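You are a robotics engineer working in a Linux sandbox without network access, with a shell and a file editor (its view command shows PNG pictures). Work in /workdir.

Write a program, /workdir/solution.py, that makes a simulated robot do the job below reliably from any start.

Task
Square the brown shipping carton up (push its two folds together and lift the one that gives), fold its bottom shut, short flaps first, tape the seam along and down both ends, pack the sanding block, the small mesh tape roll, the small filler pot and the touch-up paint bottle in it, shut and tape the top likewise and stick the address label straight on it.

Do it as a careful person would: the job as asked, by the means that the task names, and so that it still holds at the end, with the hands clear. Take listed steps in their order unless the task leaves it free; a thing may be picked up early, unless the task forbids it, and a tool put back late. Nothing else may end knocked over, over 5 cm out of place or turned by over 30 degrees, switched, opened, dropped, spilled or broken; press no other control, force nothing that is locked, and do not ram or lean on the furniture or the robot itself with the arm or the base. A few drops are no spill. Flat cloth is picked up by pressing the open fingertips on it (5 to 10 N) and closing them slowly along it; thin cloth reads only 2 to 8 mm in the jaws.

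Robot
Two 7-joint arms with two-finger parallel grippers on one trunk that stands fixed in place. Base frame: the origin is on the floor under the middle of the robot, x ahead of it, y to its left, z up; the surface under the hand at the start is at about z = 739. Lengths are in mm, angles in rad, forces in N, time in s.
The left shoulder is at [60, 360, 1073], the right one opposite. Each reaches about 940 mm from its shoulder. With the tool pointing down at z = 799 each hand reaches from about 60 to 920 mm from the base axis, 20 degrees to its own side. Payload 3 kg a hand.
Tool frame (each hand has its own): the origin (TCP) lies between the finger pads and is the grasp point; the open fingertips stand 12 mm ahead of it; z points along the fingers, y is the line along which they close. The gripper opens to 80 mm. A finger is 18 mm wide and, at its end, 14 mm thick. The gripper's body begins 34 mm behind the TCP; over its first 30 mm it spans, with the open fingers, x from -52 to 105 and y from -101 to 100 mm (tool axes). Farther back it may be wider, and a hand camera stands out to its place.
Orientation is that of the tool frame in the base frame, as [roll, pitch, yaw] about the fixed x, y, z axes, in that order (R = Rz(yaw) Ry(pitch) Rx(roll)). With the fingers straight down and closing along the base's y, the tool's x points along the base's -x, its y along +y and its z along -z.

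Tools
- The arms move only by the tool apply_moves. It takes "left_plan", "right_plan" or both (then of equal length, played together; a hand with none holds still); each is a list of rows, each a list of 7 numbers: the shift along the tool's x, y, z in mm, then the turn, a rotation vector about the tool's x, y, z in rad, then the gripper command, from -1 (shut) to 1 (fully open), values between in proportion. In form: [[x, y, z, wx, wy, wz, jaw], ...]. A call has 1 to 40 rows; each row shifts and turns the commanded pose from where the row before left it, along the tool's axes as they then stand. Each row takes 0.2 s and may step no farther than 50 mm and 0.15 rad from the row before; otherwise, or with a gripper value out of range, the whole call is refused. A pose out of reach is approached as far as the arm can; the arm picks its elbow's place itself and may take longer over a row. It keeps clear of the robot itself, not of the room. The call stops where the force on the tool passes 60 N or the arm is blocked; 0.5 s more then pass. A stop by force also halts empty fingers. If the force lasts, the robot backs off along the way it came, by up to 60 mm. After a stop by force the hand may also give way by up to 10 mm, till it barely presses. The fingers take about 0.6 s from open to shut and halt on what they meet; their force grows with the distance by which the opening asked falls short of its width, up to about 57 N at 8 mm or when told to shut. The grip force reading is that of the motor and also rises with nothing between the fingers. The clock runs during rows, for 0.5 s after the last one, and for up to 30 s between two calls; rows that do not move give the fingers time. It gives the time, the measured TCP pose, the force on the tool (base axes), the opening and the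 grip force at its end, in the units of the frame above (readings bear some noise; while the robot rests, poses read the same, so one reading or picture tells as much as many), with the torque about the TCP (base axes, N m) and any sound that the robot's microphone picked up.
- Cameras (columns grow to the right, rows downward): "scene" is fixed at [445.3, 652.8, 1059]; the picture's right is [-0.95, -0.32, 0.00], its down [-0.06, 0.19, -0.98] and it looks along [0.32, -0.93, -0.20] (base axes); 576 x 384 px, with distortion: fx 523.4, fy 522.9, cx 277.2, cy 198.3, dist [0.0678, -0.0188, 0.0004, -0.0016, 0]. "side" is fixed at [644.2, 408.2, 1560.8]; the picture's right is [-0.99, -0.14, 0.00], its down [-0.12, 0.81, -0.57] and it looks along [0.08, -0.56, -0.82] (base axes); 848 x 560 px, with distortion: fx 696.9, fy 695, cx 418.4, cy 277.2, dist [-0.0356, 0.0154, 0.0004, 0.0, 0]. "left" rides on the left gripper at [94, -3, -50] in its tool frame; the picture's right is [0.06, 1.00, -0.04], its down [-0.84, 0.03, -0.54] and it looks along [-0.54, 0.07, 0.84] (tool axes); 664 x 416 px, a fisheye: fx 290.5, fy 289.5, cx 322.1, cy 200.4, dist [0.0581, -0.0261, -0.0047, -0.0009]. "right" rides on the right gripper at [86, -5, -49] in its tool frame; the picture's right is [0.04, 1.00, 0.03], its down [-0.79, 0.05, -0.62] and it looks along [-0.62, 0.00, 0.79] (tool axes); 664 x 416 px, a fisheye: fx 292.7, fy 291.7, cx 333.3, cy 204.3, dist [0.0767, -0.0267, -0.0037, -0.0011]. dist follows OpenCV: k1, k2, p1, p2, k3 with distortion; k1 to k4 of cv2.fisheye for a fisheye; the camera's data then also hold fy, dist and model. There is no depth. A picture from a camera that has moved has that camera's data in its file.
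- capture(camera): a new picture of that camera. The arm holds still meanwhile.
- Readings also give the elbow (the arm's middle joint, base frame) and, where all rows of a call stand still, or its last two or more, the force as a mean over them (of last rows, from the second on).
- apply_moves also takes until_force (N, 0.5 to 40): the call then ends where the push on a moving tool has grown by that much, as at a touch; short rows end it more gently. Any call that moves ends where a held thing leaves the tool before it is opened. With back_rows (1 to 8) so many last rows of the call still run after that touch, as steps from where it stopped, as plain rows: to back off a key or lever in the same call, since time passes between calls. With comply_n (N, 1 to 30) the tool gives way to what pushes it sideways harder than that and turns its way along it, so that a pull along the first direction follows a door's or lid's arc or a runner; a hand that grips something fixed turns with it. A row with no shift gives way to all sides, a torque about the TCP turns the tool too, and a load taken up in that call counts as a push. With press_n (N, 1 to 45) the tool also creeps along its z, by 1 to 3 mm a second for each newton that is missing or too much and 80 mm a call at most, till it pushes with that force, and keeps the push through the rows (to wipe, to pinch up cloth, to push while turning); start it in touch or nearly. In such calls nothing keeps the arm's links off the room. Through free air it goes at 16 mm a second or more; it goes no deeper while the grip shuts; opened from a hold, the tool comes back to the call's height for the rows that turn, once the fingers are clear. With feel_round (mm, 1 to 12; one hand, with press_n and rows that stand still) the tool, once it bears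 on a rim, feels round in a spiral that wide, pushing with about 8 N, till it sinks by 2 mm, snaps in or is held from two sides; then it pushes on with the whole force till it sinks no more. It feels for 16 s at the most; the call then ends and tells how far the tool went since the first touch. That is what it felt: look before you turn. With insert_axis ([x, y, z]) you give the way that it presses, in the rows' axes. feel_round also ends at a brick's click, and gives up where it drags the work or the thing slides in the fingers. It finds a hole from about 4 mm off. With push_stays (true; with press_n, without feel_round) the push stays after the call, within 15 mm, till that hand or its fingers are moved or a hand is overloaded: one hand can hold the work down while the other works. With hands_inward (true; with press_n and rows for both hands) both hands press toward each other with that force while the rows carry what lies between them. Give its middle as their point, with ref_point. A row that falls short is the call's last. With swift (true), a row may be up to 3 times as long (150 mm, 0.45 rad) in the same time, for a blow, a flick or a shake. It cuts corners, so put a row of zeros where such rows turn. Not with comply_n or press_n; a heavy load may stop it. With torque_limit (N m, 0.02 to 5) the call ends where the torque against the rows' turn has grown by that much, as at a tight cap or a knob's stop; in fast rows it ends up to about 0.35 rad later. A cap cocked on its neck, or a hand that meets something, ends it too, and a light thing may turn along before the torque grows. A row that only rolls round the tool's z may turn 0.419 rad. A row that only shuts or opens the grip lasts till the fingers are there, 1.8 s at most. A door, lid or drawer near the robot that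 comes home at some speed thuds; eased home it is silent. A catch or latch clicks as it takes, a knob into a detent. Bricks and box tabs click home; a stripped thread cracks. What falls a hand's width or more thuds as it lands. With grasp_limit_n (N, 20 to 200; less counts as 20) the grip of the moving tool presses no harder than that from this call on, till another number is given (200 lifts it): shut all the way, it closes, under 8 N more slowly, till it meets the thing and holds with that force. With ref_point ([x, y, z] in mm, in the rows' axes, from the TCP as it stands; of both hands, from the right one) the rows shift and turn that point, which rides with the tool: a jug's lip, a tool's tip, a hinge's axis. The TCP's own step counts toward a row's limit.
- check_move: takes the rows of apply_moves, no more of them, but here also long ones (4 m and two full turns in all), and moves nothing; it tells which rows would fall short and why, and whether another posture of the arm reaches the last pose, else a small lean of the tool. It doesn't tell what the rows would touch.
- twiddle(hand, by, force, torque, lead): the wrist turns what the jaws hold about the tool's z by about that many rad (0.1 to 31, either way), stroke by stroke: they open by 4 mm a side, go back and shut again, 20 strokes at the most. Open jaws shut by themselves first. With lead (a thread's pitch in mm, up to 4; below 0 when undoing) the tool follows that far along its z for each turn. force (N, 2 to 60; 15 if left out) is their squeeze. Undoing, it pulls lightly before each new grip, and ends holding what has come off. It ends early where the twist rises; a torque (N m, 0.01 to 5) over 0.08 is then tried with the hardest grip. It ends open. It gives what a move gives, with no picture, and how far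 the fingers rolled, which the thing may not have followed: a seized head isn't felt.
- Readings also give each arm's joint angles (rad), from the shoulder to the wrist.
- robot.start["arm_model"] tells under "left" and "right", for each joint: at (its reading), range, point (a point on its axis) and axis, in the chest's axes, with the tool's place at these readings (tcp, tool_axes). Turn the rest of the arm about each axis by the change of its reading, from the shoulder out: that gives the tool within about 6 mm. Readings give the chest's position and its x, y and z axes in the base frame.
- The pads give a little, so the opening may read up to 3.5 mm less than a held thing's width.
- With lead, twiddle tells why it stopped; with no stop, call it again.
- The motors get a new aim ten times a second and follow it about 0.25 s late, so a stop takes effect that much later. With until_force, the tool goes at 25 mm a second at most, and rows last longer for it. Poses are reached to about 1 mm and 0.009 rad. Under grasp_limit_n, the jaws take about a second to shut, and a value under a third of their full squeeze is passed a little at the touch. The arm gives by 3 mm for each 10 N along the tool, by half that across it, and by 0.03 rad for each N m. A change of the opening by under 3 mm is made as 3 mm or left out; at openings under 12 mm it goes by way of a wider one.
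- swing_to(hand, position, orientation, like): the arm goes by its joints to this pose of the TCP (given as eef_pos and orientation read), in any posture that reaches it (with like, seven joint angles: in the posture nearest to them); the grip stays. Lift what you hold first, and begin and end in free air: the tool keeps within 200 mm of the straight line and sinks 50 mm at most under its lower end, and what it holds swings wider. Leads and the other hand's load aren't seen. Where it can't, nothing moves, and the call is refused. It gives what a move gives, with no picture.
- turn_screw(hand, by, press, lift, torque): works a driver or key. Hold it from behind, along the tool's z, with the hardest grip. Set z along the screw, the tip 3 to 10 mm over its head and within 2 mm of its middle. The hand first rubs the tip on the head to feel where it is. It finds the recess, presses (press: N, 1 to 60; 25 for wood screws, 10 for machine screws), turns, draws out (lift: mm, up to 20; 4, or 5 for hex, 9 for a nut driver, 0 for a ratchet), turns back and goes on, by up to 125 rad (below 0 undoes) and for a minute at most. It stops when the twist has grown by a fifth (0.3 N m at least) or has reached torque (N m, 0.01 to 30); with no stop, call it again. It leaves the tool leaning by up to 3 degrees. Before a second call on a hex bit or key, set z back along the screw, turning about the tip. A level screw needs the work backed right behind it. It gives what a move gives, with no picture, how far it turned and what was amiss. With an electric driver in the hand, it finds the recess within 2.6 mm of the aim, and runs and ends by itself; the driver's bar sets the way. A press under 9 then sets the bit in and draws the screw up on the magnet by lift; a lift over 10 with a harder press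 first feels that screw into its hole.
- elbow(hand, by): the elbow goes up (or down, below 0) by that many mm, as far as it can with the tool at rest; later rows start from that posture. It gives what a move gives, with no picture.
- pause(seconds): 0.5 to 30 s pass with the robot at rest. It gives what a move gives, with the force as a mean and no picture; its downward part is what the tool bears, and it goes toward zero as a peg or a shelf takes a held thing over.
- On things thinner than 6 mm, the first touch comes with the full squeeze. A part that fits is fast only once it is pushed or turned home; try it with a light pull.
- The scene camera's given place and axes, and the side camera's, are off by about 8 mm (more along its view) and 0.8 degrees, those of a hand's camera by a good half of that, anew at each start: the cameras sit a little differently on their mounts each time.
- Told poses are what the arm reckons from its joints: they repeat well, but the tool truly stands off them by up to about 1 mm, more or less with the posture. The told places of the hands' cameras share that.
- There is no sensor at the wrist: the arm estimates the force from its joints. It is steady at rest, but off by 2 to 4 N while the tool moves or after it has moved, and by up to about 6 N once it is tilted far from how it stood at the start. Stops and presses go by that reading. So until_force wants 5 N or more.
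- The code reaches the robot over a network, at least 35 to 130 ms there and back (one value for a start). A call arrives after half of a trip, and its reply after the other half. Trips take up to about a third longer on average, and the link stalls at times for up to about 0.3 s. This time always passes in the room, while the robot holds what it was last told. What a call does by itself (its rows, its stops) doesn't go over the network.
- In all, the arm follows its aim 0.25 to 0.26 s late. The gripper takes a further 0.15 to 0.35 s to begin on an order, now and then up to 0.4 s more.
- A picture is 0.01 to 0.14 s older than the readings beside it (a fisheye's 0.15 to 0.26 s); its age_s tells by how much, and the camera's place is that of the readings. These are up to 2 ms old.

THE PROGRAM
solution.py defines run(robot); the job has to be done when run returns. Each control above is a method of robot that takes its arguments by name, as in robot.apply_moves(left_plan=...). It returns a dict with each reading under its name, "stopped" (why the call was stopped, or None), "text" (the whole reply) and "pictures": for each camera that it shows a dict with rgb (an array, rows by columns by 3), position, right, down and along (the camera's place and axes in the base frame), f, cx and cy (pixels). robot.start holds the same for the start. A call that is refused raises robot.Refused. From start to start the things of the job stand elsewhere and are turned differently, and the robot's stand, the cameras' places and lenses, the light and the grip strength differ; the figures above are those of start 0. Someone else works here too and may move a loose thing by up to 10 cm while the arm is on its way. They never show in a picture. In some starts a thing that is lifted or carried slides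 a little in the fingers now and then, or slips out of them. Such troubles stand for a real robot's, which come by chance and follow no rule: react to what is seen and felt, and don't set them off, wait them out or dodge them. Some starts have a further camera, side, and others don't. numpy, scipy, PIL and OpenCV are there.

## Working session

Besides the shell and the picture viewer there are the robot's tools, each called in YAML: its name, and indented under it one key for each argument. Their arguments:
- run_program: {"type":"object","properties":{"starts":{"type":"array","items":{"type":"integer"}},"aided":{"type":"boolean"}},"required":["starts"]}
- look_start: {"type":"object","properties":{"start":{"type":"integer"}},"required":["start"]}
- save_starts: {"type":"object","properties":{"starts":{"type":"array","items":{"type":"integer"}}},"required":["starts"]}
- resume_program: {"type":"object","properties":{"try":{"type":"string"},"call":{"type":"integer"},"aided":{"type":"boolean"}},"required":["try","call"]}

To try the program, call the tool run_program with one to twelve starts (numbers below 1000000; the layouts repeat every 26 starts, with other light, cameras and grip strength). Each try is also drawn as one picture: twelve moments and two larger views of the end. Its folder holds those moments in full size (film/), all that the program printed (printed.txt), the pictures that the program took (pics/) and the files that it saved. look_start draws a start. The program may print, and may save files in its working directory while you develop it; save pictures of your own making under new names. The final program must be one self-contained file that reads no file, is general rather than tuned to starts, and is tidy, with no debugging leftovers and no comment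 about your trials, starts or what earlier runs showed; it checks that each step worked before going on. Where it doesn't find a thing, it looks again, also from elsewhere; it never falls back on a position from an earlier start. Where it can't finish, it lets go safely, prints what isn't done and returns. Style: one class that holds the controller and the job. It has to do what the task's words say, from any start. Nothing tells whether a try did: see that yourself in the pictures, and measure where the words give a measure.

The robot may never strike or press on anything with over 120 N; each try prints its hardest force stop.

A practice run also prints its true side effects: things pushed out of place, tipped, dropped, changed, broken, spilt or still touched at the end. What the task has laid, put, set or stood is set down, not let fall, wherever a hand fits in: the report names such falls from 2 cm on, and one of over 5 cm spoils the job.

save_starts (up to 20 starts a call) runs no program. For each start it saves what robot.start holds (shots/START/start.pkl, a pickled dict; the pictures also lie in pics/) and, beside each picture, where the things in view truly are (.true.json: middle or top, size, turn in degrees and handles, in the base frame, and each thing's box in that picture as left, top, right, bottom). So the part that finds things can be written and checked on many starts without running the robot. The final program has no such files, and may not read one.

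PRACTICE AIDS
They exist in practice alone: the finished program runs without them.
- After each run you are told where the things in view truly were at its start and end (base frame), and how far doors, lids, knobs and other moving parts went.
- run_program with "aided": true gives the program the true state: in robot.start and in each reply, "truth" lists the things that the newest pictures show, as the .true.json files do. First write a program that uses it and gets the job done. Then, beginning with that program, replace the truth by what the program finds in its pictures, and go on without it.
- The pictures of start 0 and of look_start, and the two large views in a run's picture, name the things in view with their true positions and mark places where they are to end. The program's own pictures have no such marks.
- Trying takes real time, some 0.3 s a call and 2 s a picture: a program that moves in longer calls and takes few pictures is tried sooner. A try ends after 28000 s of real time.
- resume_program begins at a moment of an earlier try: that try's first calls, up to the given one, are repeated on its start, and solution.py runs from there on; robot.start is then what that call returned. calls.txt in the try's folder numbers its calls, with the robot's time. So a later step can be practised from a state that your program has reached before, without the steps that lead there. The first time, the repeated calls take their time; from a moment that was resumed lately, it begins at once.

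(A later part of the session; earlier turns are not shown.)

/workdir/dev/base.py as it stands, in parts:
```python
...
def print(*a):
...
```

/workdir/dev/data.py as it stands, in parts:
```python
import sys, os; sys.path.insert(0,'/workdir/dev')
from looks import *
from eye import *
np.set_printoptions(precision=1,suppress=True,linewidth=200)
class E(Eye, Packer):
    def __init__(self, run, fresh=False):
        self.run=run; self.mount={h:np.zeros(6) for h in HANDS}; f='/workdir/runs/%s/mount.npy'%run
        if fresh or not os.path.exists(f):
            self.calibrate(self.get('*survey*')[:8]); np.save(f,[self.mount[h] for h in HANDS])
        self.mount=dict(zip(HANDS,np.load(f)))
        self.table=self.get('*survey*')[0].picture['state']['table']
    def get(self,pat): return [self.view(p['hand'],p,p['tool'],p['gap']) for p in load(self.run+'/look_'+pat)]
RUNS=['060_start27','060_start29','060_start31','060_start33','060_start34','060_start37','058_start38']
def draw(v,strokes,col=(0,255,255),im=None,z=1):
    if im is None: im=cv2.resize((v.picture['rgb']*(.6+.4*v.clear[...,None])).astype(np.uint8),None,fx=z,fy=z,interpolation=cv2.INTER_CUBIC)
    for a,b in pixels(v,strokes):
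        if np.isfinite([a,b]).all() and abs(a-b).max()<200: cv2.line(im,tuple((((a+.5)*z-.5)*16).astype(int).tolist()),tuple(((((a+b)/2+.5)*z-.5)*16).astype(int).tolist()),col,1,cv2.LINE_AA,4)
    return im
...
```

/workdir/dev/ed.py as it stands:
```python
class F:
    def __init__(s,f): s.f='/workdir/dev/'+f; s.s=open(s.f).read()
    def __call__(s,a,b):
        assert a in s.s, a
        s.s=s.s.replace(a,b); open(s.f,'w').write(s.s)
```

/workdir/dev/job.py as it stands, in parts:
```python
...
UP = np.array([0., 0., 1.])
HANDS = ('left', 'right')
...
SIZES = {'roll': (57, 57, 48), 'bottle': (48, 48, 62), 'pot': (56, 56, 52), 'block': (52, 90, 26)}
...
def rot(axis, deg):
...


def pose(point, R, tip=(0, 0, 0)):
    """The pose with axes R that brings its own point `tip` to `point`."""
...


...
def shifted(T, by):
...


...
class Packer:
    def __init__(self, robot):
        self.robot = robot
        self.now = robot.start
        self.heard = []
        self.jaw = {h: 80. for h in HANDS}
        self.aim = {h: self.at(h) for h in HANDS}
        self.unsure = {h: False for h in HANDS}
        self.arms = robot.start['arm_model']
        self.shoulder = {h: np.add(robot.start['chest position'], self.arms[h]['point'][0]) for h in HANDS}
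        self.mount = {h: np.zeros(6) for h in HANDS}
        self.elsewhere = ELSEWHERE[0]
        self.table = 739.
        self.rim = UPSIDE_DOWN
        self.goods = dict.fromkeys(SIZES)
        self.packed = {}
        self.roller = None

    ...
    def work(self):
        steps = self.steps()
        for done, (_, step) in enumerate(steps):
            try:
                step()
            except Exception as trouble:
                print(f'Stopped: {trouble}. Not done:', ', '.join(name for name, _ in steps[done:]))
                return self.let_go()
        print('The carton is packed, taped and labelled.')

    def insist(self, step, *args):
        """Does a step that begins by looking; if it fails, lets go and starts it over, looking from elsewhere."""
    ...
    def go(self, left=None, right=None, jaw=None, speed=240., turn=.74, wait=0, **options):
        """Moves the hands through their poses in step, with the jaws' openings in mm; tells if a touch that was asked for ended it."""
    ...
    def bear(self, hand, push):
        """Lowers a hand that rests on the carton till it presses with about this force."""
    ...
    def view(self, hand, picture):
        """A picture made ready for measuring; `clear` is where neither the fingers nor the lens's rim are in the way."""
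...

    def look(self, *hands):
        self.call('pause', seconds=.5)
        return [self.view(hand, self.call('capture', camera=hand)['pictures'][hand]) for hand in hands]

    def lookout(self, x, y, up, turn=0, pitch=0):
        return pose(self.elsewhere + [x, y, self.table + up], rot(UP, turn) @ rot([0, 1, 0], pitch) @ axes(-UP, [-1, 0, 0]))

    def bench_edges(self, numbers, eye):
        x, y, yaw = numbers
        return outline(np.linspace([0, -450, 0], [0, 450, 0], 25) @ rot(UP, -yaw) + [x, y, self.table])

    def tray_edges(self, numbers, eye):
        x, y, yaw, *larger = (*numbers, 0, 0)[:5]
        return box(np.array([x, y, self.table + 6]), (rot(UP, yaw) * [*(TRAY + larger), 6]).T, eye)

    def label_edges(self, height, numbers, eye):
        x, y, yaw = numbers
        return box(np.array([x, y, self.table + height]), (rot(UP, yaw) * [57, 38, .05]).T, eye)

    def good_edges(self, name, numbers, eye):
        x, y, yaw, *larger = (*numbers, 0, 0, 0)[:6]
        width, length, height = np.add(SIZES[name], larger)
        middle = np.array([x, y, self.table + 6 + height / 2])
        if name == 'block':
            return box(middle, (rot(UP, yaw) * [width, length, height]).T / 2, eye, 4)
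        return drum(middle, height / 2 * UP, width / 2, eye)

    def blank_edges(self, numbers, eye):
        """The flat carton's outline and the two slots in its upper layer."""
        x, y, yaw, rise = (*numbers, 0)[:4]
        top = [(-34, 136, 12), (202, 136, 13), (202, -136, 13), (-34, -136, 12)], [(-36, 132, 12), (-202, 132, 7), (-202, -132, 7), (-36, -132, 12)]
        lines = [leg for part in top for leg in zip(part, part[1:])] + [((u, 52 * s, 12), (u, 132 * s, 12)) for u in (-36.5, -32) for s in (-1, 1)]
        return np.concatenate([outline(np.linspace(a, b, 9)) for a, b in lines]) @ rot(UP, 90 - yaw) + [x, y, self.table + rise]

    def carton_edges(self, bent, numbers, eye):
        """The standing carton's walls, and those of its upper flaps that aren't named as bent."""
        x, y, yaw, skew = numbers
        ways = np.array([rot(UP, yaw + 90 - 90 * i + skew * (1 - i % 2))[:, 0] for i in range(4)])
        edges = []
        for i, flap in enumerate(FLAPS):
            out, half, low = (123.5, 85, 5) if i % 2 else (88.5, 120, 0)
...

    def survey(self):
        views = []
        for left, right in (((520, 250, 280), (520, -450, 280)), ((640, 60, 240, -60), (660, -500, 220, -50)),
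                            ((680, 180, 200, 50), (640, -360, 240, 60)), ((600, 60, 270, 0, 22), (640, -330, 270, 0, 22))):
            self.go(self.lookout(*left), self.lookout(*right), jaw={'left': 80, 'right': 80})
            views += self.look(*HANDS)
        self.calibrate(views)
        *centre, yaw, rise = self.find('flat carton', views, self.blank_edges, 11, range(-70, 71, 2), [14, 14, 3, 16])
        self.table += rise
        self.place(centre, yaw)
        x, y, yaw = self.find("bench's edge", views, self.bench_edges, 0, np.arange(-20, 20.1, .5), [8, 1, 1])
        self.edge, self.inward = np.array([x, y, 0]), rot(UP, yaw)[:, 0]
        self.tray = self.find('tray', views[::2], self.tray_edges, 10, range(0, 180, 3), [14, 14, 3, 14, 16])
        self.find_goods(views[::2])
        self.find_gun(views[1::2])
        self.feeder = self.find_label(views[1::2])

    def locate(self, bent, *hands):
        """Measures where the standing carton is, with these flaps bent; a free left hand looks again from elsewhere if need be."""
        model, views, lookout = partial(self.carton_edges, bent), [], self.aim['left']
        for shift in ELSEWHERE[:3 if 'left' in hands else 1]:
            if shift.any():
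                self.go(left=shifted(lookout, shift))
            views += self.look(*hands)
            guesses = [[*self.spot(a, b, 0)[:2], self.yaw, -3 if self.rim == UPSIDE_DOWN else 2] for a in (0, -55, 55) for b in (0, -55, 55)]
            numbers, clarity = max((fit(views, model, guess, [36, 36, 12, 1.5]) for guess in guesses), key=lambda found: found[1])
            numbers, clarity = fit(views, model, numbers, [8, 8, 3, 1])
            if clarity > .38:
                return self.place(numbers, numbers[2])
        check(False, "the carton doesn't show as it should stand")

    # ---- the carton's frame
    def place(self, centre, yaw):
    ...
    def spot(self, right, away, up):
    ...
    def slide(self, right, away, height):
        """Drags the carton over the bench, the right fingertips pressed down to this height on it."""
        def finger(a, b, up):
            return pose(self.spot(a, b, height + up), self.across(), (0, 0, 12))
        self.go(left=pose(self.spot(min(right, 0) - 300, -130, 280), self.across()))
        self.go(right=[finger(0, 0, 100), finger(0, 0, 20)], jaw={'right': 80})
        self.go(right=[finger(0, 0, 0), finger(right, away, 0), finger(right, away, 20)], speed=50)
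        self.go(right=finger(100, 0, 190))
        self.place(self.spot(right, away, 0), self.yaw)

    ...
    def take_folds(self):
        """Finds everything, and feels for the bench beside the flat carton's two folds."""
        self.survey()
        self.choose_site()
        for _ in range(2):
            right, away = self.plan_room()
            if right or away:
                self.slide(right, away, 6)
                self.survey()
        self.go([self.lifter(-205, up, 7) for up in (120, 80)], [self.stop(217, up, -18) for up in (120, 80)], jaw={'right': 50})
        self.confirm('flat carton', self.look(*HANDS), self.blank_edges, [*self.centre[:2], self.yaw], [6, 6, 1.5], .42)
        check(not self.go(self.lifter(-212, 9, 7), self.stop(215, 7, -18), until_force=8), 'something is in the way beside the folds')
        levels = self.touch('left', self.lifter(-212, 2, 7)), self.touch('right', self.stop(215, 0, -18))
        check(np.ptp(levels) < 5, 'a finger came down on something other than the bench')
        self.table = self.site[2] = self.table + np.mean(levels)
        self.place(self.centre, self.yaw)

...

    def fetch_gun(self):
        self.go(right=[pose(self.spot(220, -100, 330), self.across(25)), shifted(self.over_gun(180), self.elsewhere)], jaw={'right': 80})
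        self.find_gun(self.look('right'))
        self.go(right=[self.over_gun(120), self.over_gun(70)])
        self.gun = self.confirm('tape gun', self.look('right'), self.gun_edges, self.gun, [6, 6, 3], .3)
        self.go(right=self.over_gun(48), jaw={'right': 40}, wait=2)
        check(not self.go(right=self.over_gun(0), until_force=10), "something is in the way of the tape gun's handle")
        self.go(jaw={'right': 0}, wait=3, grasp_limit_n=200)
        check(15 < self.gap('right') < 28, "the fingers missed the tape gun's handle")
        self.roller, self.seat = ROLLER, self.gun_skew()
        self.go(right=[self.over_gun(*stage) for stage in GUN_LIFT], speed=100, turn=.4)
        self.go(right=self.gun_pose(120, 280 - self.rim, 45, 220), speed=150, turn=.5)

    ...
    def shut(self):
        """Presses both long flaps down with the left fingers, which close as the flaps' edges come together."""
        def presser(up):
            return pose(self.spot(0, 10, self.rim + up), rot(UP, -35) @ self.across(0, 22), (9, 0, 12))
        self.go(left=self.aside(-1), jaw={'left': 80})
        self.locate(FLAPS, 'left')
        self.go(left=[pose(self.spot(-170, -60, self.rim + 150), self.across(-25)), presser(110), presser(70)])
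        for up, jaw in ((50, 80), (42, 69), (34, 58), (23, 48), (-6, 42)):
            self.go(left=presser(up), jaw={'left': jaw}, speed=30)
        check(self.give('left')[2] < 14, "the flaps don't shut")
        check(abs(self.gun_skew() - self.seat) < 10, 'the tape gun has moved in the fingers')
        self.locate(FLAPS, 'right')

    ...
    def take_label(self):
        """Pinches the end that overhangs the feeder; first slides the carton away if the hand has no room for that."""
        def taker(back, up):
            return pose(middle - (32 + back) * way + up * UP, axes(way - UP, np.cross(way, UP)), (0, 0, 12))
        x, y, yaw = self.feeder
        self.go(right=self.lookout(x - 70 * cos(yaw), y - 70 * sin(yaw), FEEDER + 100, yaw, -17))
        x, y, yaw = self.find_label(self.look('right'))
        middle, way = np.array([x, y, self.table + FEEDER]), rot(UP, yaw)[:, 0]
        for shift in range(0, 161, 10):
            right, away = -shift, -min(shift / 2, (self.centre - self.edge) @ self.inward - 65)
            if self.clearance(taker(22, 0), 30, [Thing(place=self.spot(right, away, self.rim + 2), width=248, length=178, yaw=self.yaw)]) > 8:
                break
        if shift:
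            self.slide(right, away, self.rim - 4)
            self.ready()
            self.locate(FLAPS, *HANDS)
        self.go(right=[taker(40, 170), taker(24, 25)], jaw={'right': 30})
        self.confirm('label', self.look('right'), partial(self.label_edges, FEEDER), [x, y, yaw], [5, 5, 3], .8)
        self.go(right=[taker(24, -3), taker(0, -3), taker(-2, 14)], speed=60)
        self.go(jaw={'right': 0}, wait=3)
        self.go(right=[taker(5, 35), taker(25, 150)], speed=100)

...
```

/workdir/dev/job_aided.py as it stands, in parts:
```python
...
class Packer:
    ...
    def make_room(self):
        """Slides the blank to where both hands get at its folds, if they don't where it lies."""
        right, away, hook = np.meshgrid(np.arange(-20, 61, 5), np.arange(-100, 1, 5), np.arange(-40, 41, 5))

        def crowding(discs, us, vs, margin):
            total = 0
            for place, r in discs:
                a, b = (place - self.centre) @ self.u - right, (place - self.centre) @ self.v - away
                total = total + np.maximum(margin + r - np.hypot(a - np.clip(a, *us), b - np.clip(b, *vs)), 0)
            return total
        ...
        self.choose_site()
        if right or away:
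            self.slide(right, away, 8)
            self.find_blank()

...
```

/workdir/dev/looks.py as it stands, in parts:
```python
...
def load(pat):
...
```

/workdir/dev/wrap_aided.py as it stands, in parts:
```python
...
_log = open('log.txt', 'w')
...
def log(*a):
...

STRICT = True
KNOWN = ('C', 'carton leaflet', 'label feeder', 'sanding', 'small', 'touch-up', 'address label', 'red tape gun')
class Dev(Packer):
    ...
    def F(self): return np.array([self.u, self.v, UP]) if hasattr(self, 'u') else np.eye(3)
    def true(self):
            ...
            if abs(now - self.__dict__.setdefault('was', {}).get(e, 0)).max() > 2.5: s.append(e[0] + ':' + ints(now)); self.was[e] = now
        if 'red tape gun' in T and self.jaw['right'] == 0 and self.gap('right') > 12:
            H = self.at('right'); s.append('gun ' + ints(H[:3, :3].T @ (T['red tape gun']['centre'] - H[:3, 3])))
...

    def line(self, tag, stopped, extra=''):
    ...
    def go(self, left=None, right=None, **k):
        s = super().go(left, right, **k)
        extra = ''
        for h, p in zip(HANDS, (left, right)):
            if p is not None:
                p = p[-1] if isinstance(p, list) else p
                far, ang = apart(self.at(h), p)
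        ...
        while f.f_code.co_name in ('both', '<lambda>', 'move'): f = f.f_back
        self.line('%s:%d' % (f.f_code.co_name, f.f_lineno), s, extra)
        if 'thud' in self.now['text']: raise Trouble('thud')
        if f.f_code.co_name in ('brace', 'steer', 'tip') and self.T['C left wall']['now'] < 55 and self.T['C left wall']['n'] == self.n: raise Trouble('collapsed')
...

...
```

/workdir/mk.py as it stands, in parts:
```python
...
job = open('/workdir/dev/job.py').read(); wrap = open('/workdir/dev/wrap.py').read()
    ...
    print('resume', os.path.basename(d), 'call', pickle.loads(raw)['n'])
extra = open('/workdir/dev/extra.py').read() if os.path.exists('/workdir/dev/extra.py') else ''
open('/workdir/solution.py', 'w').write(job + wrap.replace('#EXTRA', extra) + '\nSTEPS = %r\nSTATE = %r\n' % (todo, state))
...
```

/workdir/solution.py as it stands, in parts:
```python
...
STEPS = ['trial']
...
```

```bash
cd /workdir/dev && python3 - <<'E'
from ed import F
rep=F('job.py')
rep("""                return self.place(numbers, numbers[2])
""","""                self.place(numbers, numbers[2])
                return views
""")
rep("""        self.go(right=[finger(0, 0, 100), finger(0, 0, 20)], jaw={'right': 80})
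        self.go(right=[finger(0, 0, 0), finger(right, away, 0), finger(right, away, 20)], speed=50)
        self.go(right=finger(100, 0, 190))
""","""        self.go(right=[finger(0, 100), finger(0, 20)], jaw={'right': 80})
        self.go(right=finger(0, 0), speed=50)
        self.bear('right', 14)
        self.go(right=[shifted(self.aim['right'], right * self.u + away * self.v + up * UP) for up in (0, 25)], speed=50)
        self.go(right=finger(100, 190))
""")
rep("""        def finger(a, b, up):
            return pose(self.spot(a, b, height + up)""","""        def finger(aside, up):
            return pose(self.spot(aside, 0, height + up)""")
rep("self.slide(right, away, 6)","self.slide(right, away, 8)")
rep("self.slide(right, away, self.rim - 4)","self.slide(right, away, self.rim - 1)")
s=open('wrap_aided.py').read()
i=s.index("    def survey(self)")
s=s[:i]+'''    def look(self, *hands):
        V = super().look(*hands)
        f = sys._getframe(1)
        while f.f_code.co_name in ('locate', 'gun_skew'): f = f.f_back
        for h, v in zip(hands, V):
            pickle.dump(dict(v.picture, hand=h, tag=f.f_code.co_name, step=self.step, tool=self.at(h), gap=self.gap(h), T=self.T, n=self.n, state={k: self.__dict__.get(k) for k in ('centre', 'yaw', 'table', 'site', 'rim', 'mount')}), open('look_%03d_%s_%s.pkl' % (self.n, self.step, h), 'wb'))
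        return V

    def truly(self, name):
        k = {'flat carton': 'C', 'tape gun': 'red tape gun', 'label': 'address label', 'tray': 'touch-up goods board', 'block': 'sanding block', 'roll': 'small mesh tape roll', 'pot': 'small filler pot', 'bottle': 'touch-up paint bottle'}.get(name)
        if k not in self.T: return None
        t = self.T[k]
        return np.r_[(t['centre'] + rot(UP, t['yaw']) @ {'flat carton': [85, 0, 0], 'tape gun': [37, 9, 0]}.get(name, [0, 0, 0]))[:2], t['yaw'] + 90 * (name in ('flat carton', 'label'))]

    def told(self, how, name, job):
        n = None
        try:
            n = job(); return n
        finally:
            t = self.truly(name); d = FITS[-1][0][:3] - (0 if t is None else t); d[2] = (d[2] + 90) % 180 - 90
            d[2] *= name not in ('roll', 'pot', 'bottle')
            odd = n is None or t is not None and (np.hypot(*d[:2]) > (12 if name == 'tray' else 4.5) or abs(d[2]) > 2)
            log('  ODD' if odd else '  see', how, name, d, 'q%.2f' % FITS[-1][1], 's%.2f' % SWEEPS[-1][1] if how == 'find' else '')

    def find(self, name, *a): return self.told('find', name, lambda: Packer.find(self, name, *a))
    def confirm(self, name, *a): return self.told('confirm', name, lambda: Packer.confirm(self, name, *a))

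    def locate(self, *a):
        try:
            return super().locate(*a)
        finally:
            log('  see carton', self.true(), 'q%.2f' % FITS[-1][1])

    def touch(self, hand, T):
        level = super().touch(hand, T)
        log('  see touch %s %.1f' % (hand, level), 'err %.1f' % (self.table + level - self.T['C']['foot_top_z'][0] - .5) if 'C' in self.T else '')
        return level

    def gun_skew(self):
        s = super().gun_skew(); log('  see skew %.1f' % s, FITS[-1][0], 'q%.2f' % FITS[-1][1]); return s

    def tape_seen(self, x): _log.write(' %.2f' % x)

    def let_go(self):
        log('LET GO', str(sys.exc_info()[1])[:200])
        self.setbacks = getattr(self, 'setbacks', 0) + 1
        if self.setbacks > 3: raise KeyError('too many setbacks')
        super().let_go()
#EXTRA

FITS, SWEEPS, _fit, _sweep = [], [], fit, sweep
def fit(*a): FITS.append(_fit(*a)); return FITS[-1]
def sweep(*a): SWEEPS.append(_sweep(*a)); return SWEEPS[-1]

def run(robot):
    d = Dev(robot)
    for s in STEPS:
        log('==', s, 't=%d' % d.now['time_s'])
        d.step = s; step = getattr(d, s.rstrip('2'))
        try:
            d.insist(step) if s.rstrip('2') in ('take_folds', 'seal', 'label') else step()
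        except RuntimeError as e:
            log('TROUBLE', e); print('TROUBLE', s, e); break
        except Exception:
            log('\\n'.join(x[:160] for x in traceback.format_exc().split('\\n') if '^^' not in x and '~~' not in x and 'robot_link' not in x)[-700:]); print('CRASH', s); break
        pickle.dump({k: v for k, v in d.__dict__.items() if k not in ('robot', 'now')}, open('after_%s.pkl' % s, 'wb'))
'''
s=s.replace('self.heard','self.said')
i=s.index("        if 'thud' in self.now"); j=s.index("        return s\n",i)
s=s[:i]+s[j:]
s=s.replace("        s = super().go(left, right, **k)\n","""        try:
            s = super().go(left, right, **k)
        except RuntimeError:
            self.line('STOP %s:%d' % (sys._getframe(1).f_code.co_name, sys._getframe(1).f_lineno), self.now['stopped']); raise
""").replace("f.f_lineno), s, extra)","f.f_lineno), self.now['stopped'], extra)")
s=s.replace("self.jaw['right'] == 0 and self.gap('right') > 12:","self.roller is not None:").replace("STRICT = True\n","")
open('wrap.py','w').write(s)
open('extra.py','w').write('')
rep=F('../mk.py')
rep("steps = eval(re.search(r'STEPS = (\\[.*?\\])', job, re.S).group(1))","steps = 'take_folds square brace steer stand fold seal turn_over pack fold2 seal2 label'.split()")
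open('data.py','w').write('''import sys, os; sys.path.insert(0,'/workdir/dev')
from looks import *
from job import *
np.set_printoptions(precision=1,suppress=True,linewidth=200)
class E(Packer):
    def __init__(self, run):
        self.run=run; f='/workdir/runs/%s/mount.npy'%run
        st=pickle.load(open(sorted(glob.glob('/workdir/runs/%s/look_*'%run))[-1],'rb'))['state']
        self.mount=st.get('mount') or dict(zip(HANDS,np.load(f))); self.table=st['table']; self.goods=dict.fromkeys(SIZES)
    def at(self,h): return self.p['tool']
    def gap(self,h): return self.p['gap']
    def get(self,pat,tag=None):
        out=[]
        for self.p in load(self.run+'/look_'+pat):
            if tag in (None,self.p['tag']): out.append(self.view(self.p['hand'],self.p))
        return out
'''+open('data.py').read().split("for p in load(self.run+'/look_'+pat)]\n")[1]) if False else None
old=open('data.py').read()
new='''import sys, os; sys.path.insert(0,'/workdir/dev')
from looks import *
from job import *
np.set_printoptions(precision=1,suppress=True,linewidth=200)
class E(Packer):
    def __init__(self, run):
        self.run=run; f='/workdir/runs/%s/mount.npy'%run
        st=pickle.load(open(sorted(glob.glob('/workdir/runs/%s/look_*'%run))[-1],'rb'))['state']
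        self.mount=st.get('mount') or dict(zip(HANDS,np.load(f))); self.table=st['table']; self.goods=dict.fromkeys(SIZES)
    def at(self,h): return self.p['tool']
    def gap(self,h): return self.p['gap']
    def get(self,pat,tag=None):
        out=[]
        for self.p in load(self.run+'/look_'+pat):
            if tag in (None,self.p['tag']): out.append(self.view(self.p['hand'],self.p))
        return out
'''+old[old.index('RUNS='):]
open('data.py','w').write(new)
E
python3 - <<'E'
import sys; sys.path.insert(0,'/workdir/dev')
from data import *
for r in RUNS[1:]:
    e=E(r); out=[]
    for v in e.get('*fetch_*')+e.get('*tape_*right'):
        if v.picture['gap']<30:
            e.p=v.picture; e.look=lambda h:[v]; b,q=fit([v],e.handle_edges,[0,0,0,0],[6,10,8,14]); out.append('%.1f %s %.2f'%(e.gun_skew(),b,q))
    print(r,*out[:4],sep=' | ')
E
```

```text
060_start29 | -9.3 [ 1.1 -5.6  1.4 -4.1] 0.81 | -4.7 [ 2.  -4.6  2.2 -4.5] 0.71 | -9.4 [ 1.5 -5.5  1.9 -3.9] 0.78 | -5.5 [ 2.2 -4.4  2.1 -4. ] 0.68
060_start31 | -6.6 [ 1.1 -5.3  0.8 -4.8] 0.76 | -6.9 [ 0.7 -5.5  0.9 -4.9] 0.67 | -9.3 [ 0.7 -5.4  0.7 -3.9] 0.74 | -3.7 [ 1.  -4.8  1.5 -5.2] 0.75
060_start33 | -10.5 [ 3.2 -7.2  3.3 -5.9] 0.59 | -0.3 [ 3.3 -5.2  3.6 -7.1] 0.50 | -14.6 [ 4.  -7.5  2.7 -4.7] 0.73
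060_start34 | -16.6 [ 1.6 -8.   0.5 -4.7] 0.64 | -6.3 [ 1.5 -6.2  1.5 -6.2] 0.62
060_start37 | -6.4 [ 1.  -5.8  1.4 -5.6] 0.77 | inf [ 3.   3.3 -1.8  3.4] 0.25 | 13.5 [ 0.8 -0.   0.8 -5.3] 0.59
058_start38 | -11.0 [ 0.5 -8.1 -0.6 -7. ] 0.56 | -7.9 [-0.2 -8.   0.3 -8. ] 0.65 | -14.6 [ 0.2 -8.  -0.6 -5.4] 0.52 | -4.4 [-0.3 -6.8  0.1 -7.8] 0.78
```

```bash
cd /workdir/dev && python3 - <<'E'
from ed import F
s=open('job.py').read(); i=s.index("    def gun_skew("); j=s.index("    def fetch_gun(")
s=s[:i]+'''    def gun_seat(self):
        """How deep in the hand the front and the back of the gun's handle lie."""
        return self.confirm("tape gun's handle", self.look('right'), self.handle_edges, [0, -5, 0, -5], [6, 10, 8, 14], .33)[1::2]

'''+s[j:]
open('job.py','w').write(s)
rep=F('job.py')
rep("ROLLER, self.gun_skew()","ROLLER, self.gun_seat()")
rep("abs(self.gun_skew() - self.seat) < 10","abs(self.gun_seat() - self.seat).max() < 5")
s=open('wrap.py').read(); i=s.index("    def gun_skew("); j=s.index("    def tape_seen(")
open('wrap.py','w').write((s[:i]+s[j:]).replace('gun_skew','gun_seat').replace("d = FITS[-1][0][:3] - (0 if t is None else t)","d = FITS[-1][0].copy() if t is None else FITS[-1][0][:3] - t"))
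E
cd .. && ./mk.py - take_folds seal
```

```text
(no output)
```

run_program:
  starts: [37]
  aided: true

```text
start 37: the program ran to its end; ended at 273 s after 144 calls; force stops 0; side effects: none; picture: runs/063_start37/film.png
truly, at the start (base frame, mm): brown shipping carton middle [745.0, -183.0, 748.0], turned -131.0 degrees; sanding block middle [701.0, 80.0, 764.0], turned 71.0 degrees; brown shipping carton inside top [711.0, -154.0, 835.0], turned -131.0 degrees; small mesh tape roll middle [849.0, 84.0, 775.0], turned 29.0 degrees; small filler pot middle [739.0, 137.0, 778.0], turned -75.0 degrees; touch-up paint bottle middle [822.0, 8.0, 785.0], turned 43.0 degrees; address label middle [867.0, -390.0, 821.0], turned -104.0 degrees; brown shipping carton back bottom flap middle [563.0, -250.0, 758.0], turned to 0.0 degrees (shut 90.0, open 0.0); brown shipping carton right bottom flap middle [542.0, -279.0, 751.0], turned to -0.0 degrees (shut 90.0, open 0.0); brown shipping carton back wall middle [633.0, -311.0, 758.0], turned to 178.0 degrees (shut 90.0, open 0.0); touch-up goods board middle [777.0, 78.0, 752.0], turned -122.0 degrees; brown shipping carton front bottom flap middle [674.0, -121.0, 748.0], turned to 0.0 degrees (shut 90.0, open 0.0); brown shipping carton back top flap middle [704.0, -373.0, 758.0], turned to 0.0 degrees (shut 90.0, open 0.0); brown shipping carton left bottom flap middle [700.0, -97.0, 755.0], turned to 0.0 degrees (shut 90.0, open 0.0); brown shipping carton left wall middle [768.0, -157.0, 755.0], turned to 2.0 degrees (shut 90.0, open 0.0)
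truly, at the end (base frame, mm): brown shipping carton middle [654.0, -37.0, 883.0], turned 170.0 degrees; sanding block middle [701.0, 80.0, 764.0], turned 71.0 degrees; brown shipping carton inside top [639.0, -123.0, 927.0], turned 170.0 degrees; small mesh tape roll middle [849.0, 84.0, 775.0], turned 29.0 degrees; small filler pot middle [739.0, 137.0, 778.0], turned -75.0 degrees; touch-up paint bottle middle [822.0, 8.0, 785.0], turned 43.0 degrees; address label middle [867.0, -390.0, 821.0], turned -104.0 degrees; brown shipping carton back bottom flap middle [625.0, -165.0, 933.0], turned to 90.2 degrees (shut 90.0, open 0.0); brown shipping carton back wall middle [618.0, -207.0, 883.0], turned to 92.3 degrees (shut 90.0, open 0.0); brown shipping carton right bottom flap middle [558.0, -110.0, 930.0], turned to 90.0 degrees (shut 90.0, open 0.0); brown shipping carton left bottom flap middle [714.0, -135.0, 930.0], turned to 90.0 degrees (shut 90.0, open 0.0); brown shipping carton front bottom flap middle [647.0, -80.0, 933.0], turned to 90.3 degrees (shut 90.0, open 0.0); brown shipping carton left wall middle [756.0, -144.0, 883.0], turned to 87.7 degrees (shut 90.0, open 0.0); brown shipping carton right wall middle [516.0, -101.0, 883.0], turned to 87.7 degrees (shut 90.0, open 0.0); brown shipping carton back top flap middle [618.0, -207.0, 789.0], turned to 0.4 degrees (shut 90.0, open 0.0); brown shipping carton left top flap middle [756.0, -144.0, 793.0], turned to 0.1 degrees (shut 90.0, open 0.0)
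truly, parts that move: brown shipping carton back bottom flap turns from 90 (shut) to 0 (open) degrees: 0 at the start, 0 to 90.3 on the way, 90.2 at the end; brown shipping carton right bottom flap turns from 90 (shut) to 0 (open) degrees: -0 at the start, -0 to 92.4 on the way, 90 at the end; brown shipping carton back wall turns from 90 (shut) to 0 (open) degrees: 178 at the start, 88.9 to 178 on the way, 92.3 at the end; brown shipping carton front bottom flap turns from 90 (shut) to 0 (open) degrees: 0 at the start, -4.1 to 90.3 on the way, 90.3 at the end; brown shipping carton back top flap turns from 90 (shut) to 0 (open) degrees: 0 at the start, -0.3 to 2.2 on the way, 0.4 at the end; brown shipping carton left bottom flap turns from 90 (shut) to 0 (open) degrees: 0 at the start, 0 to 95.3 on the way, 90 at the end; brown shipping carton left wall turns from 90 (shut) to 0 (open) degrees: 2 at the start, 2 to 91.1 on the way, 87.7 at the end; brown shipping carton right wall turns from 90 (shut) to 0 (open) degrees: 2 at the start, 2 to 91.1 on the way, 87.7 at the end
```

```bash
cd /workdir && ls && ls runs | tail -10 && wc -l dev/job.py dev/wrap.py
```

```text
dev
last.sh
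mk.py
montage.py
pics
pics.sh
runs
shots
show.sh
solution.py
start0
tail.sh
059_start29
060_start27
060_start29
060_start31
060_start33
060_start34
060_start37
061_start37
062_start37
063_start37
 1012 dev/job.py
  142 dev/wrap.py
 1154 total
```

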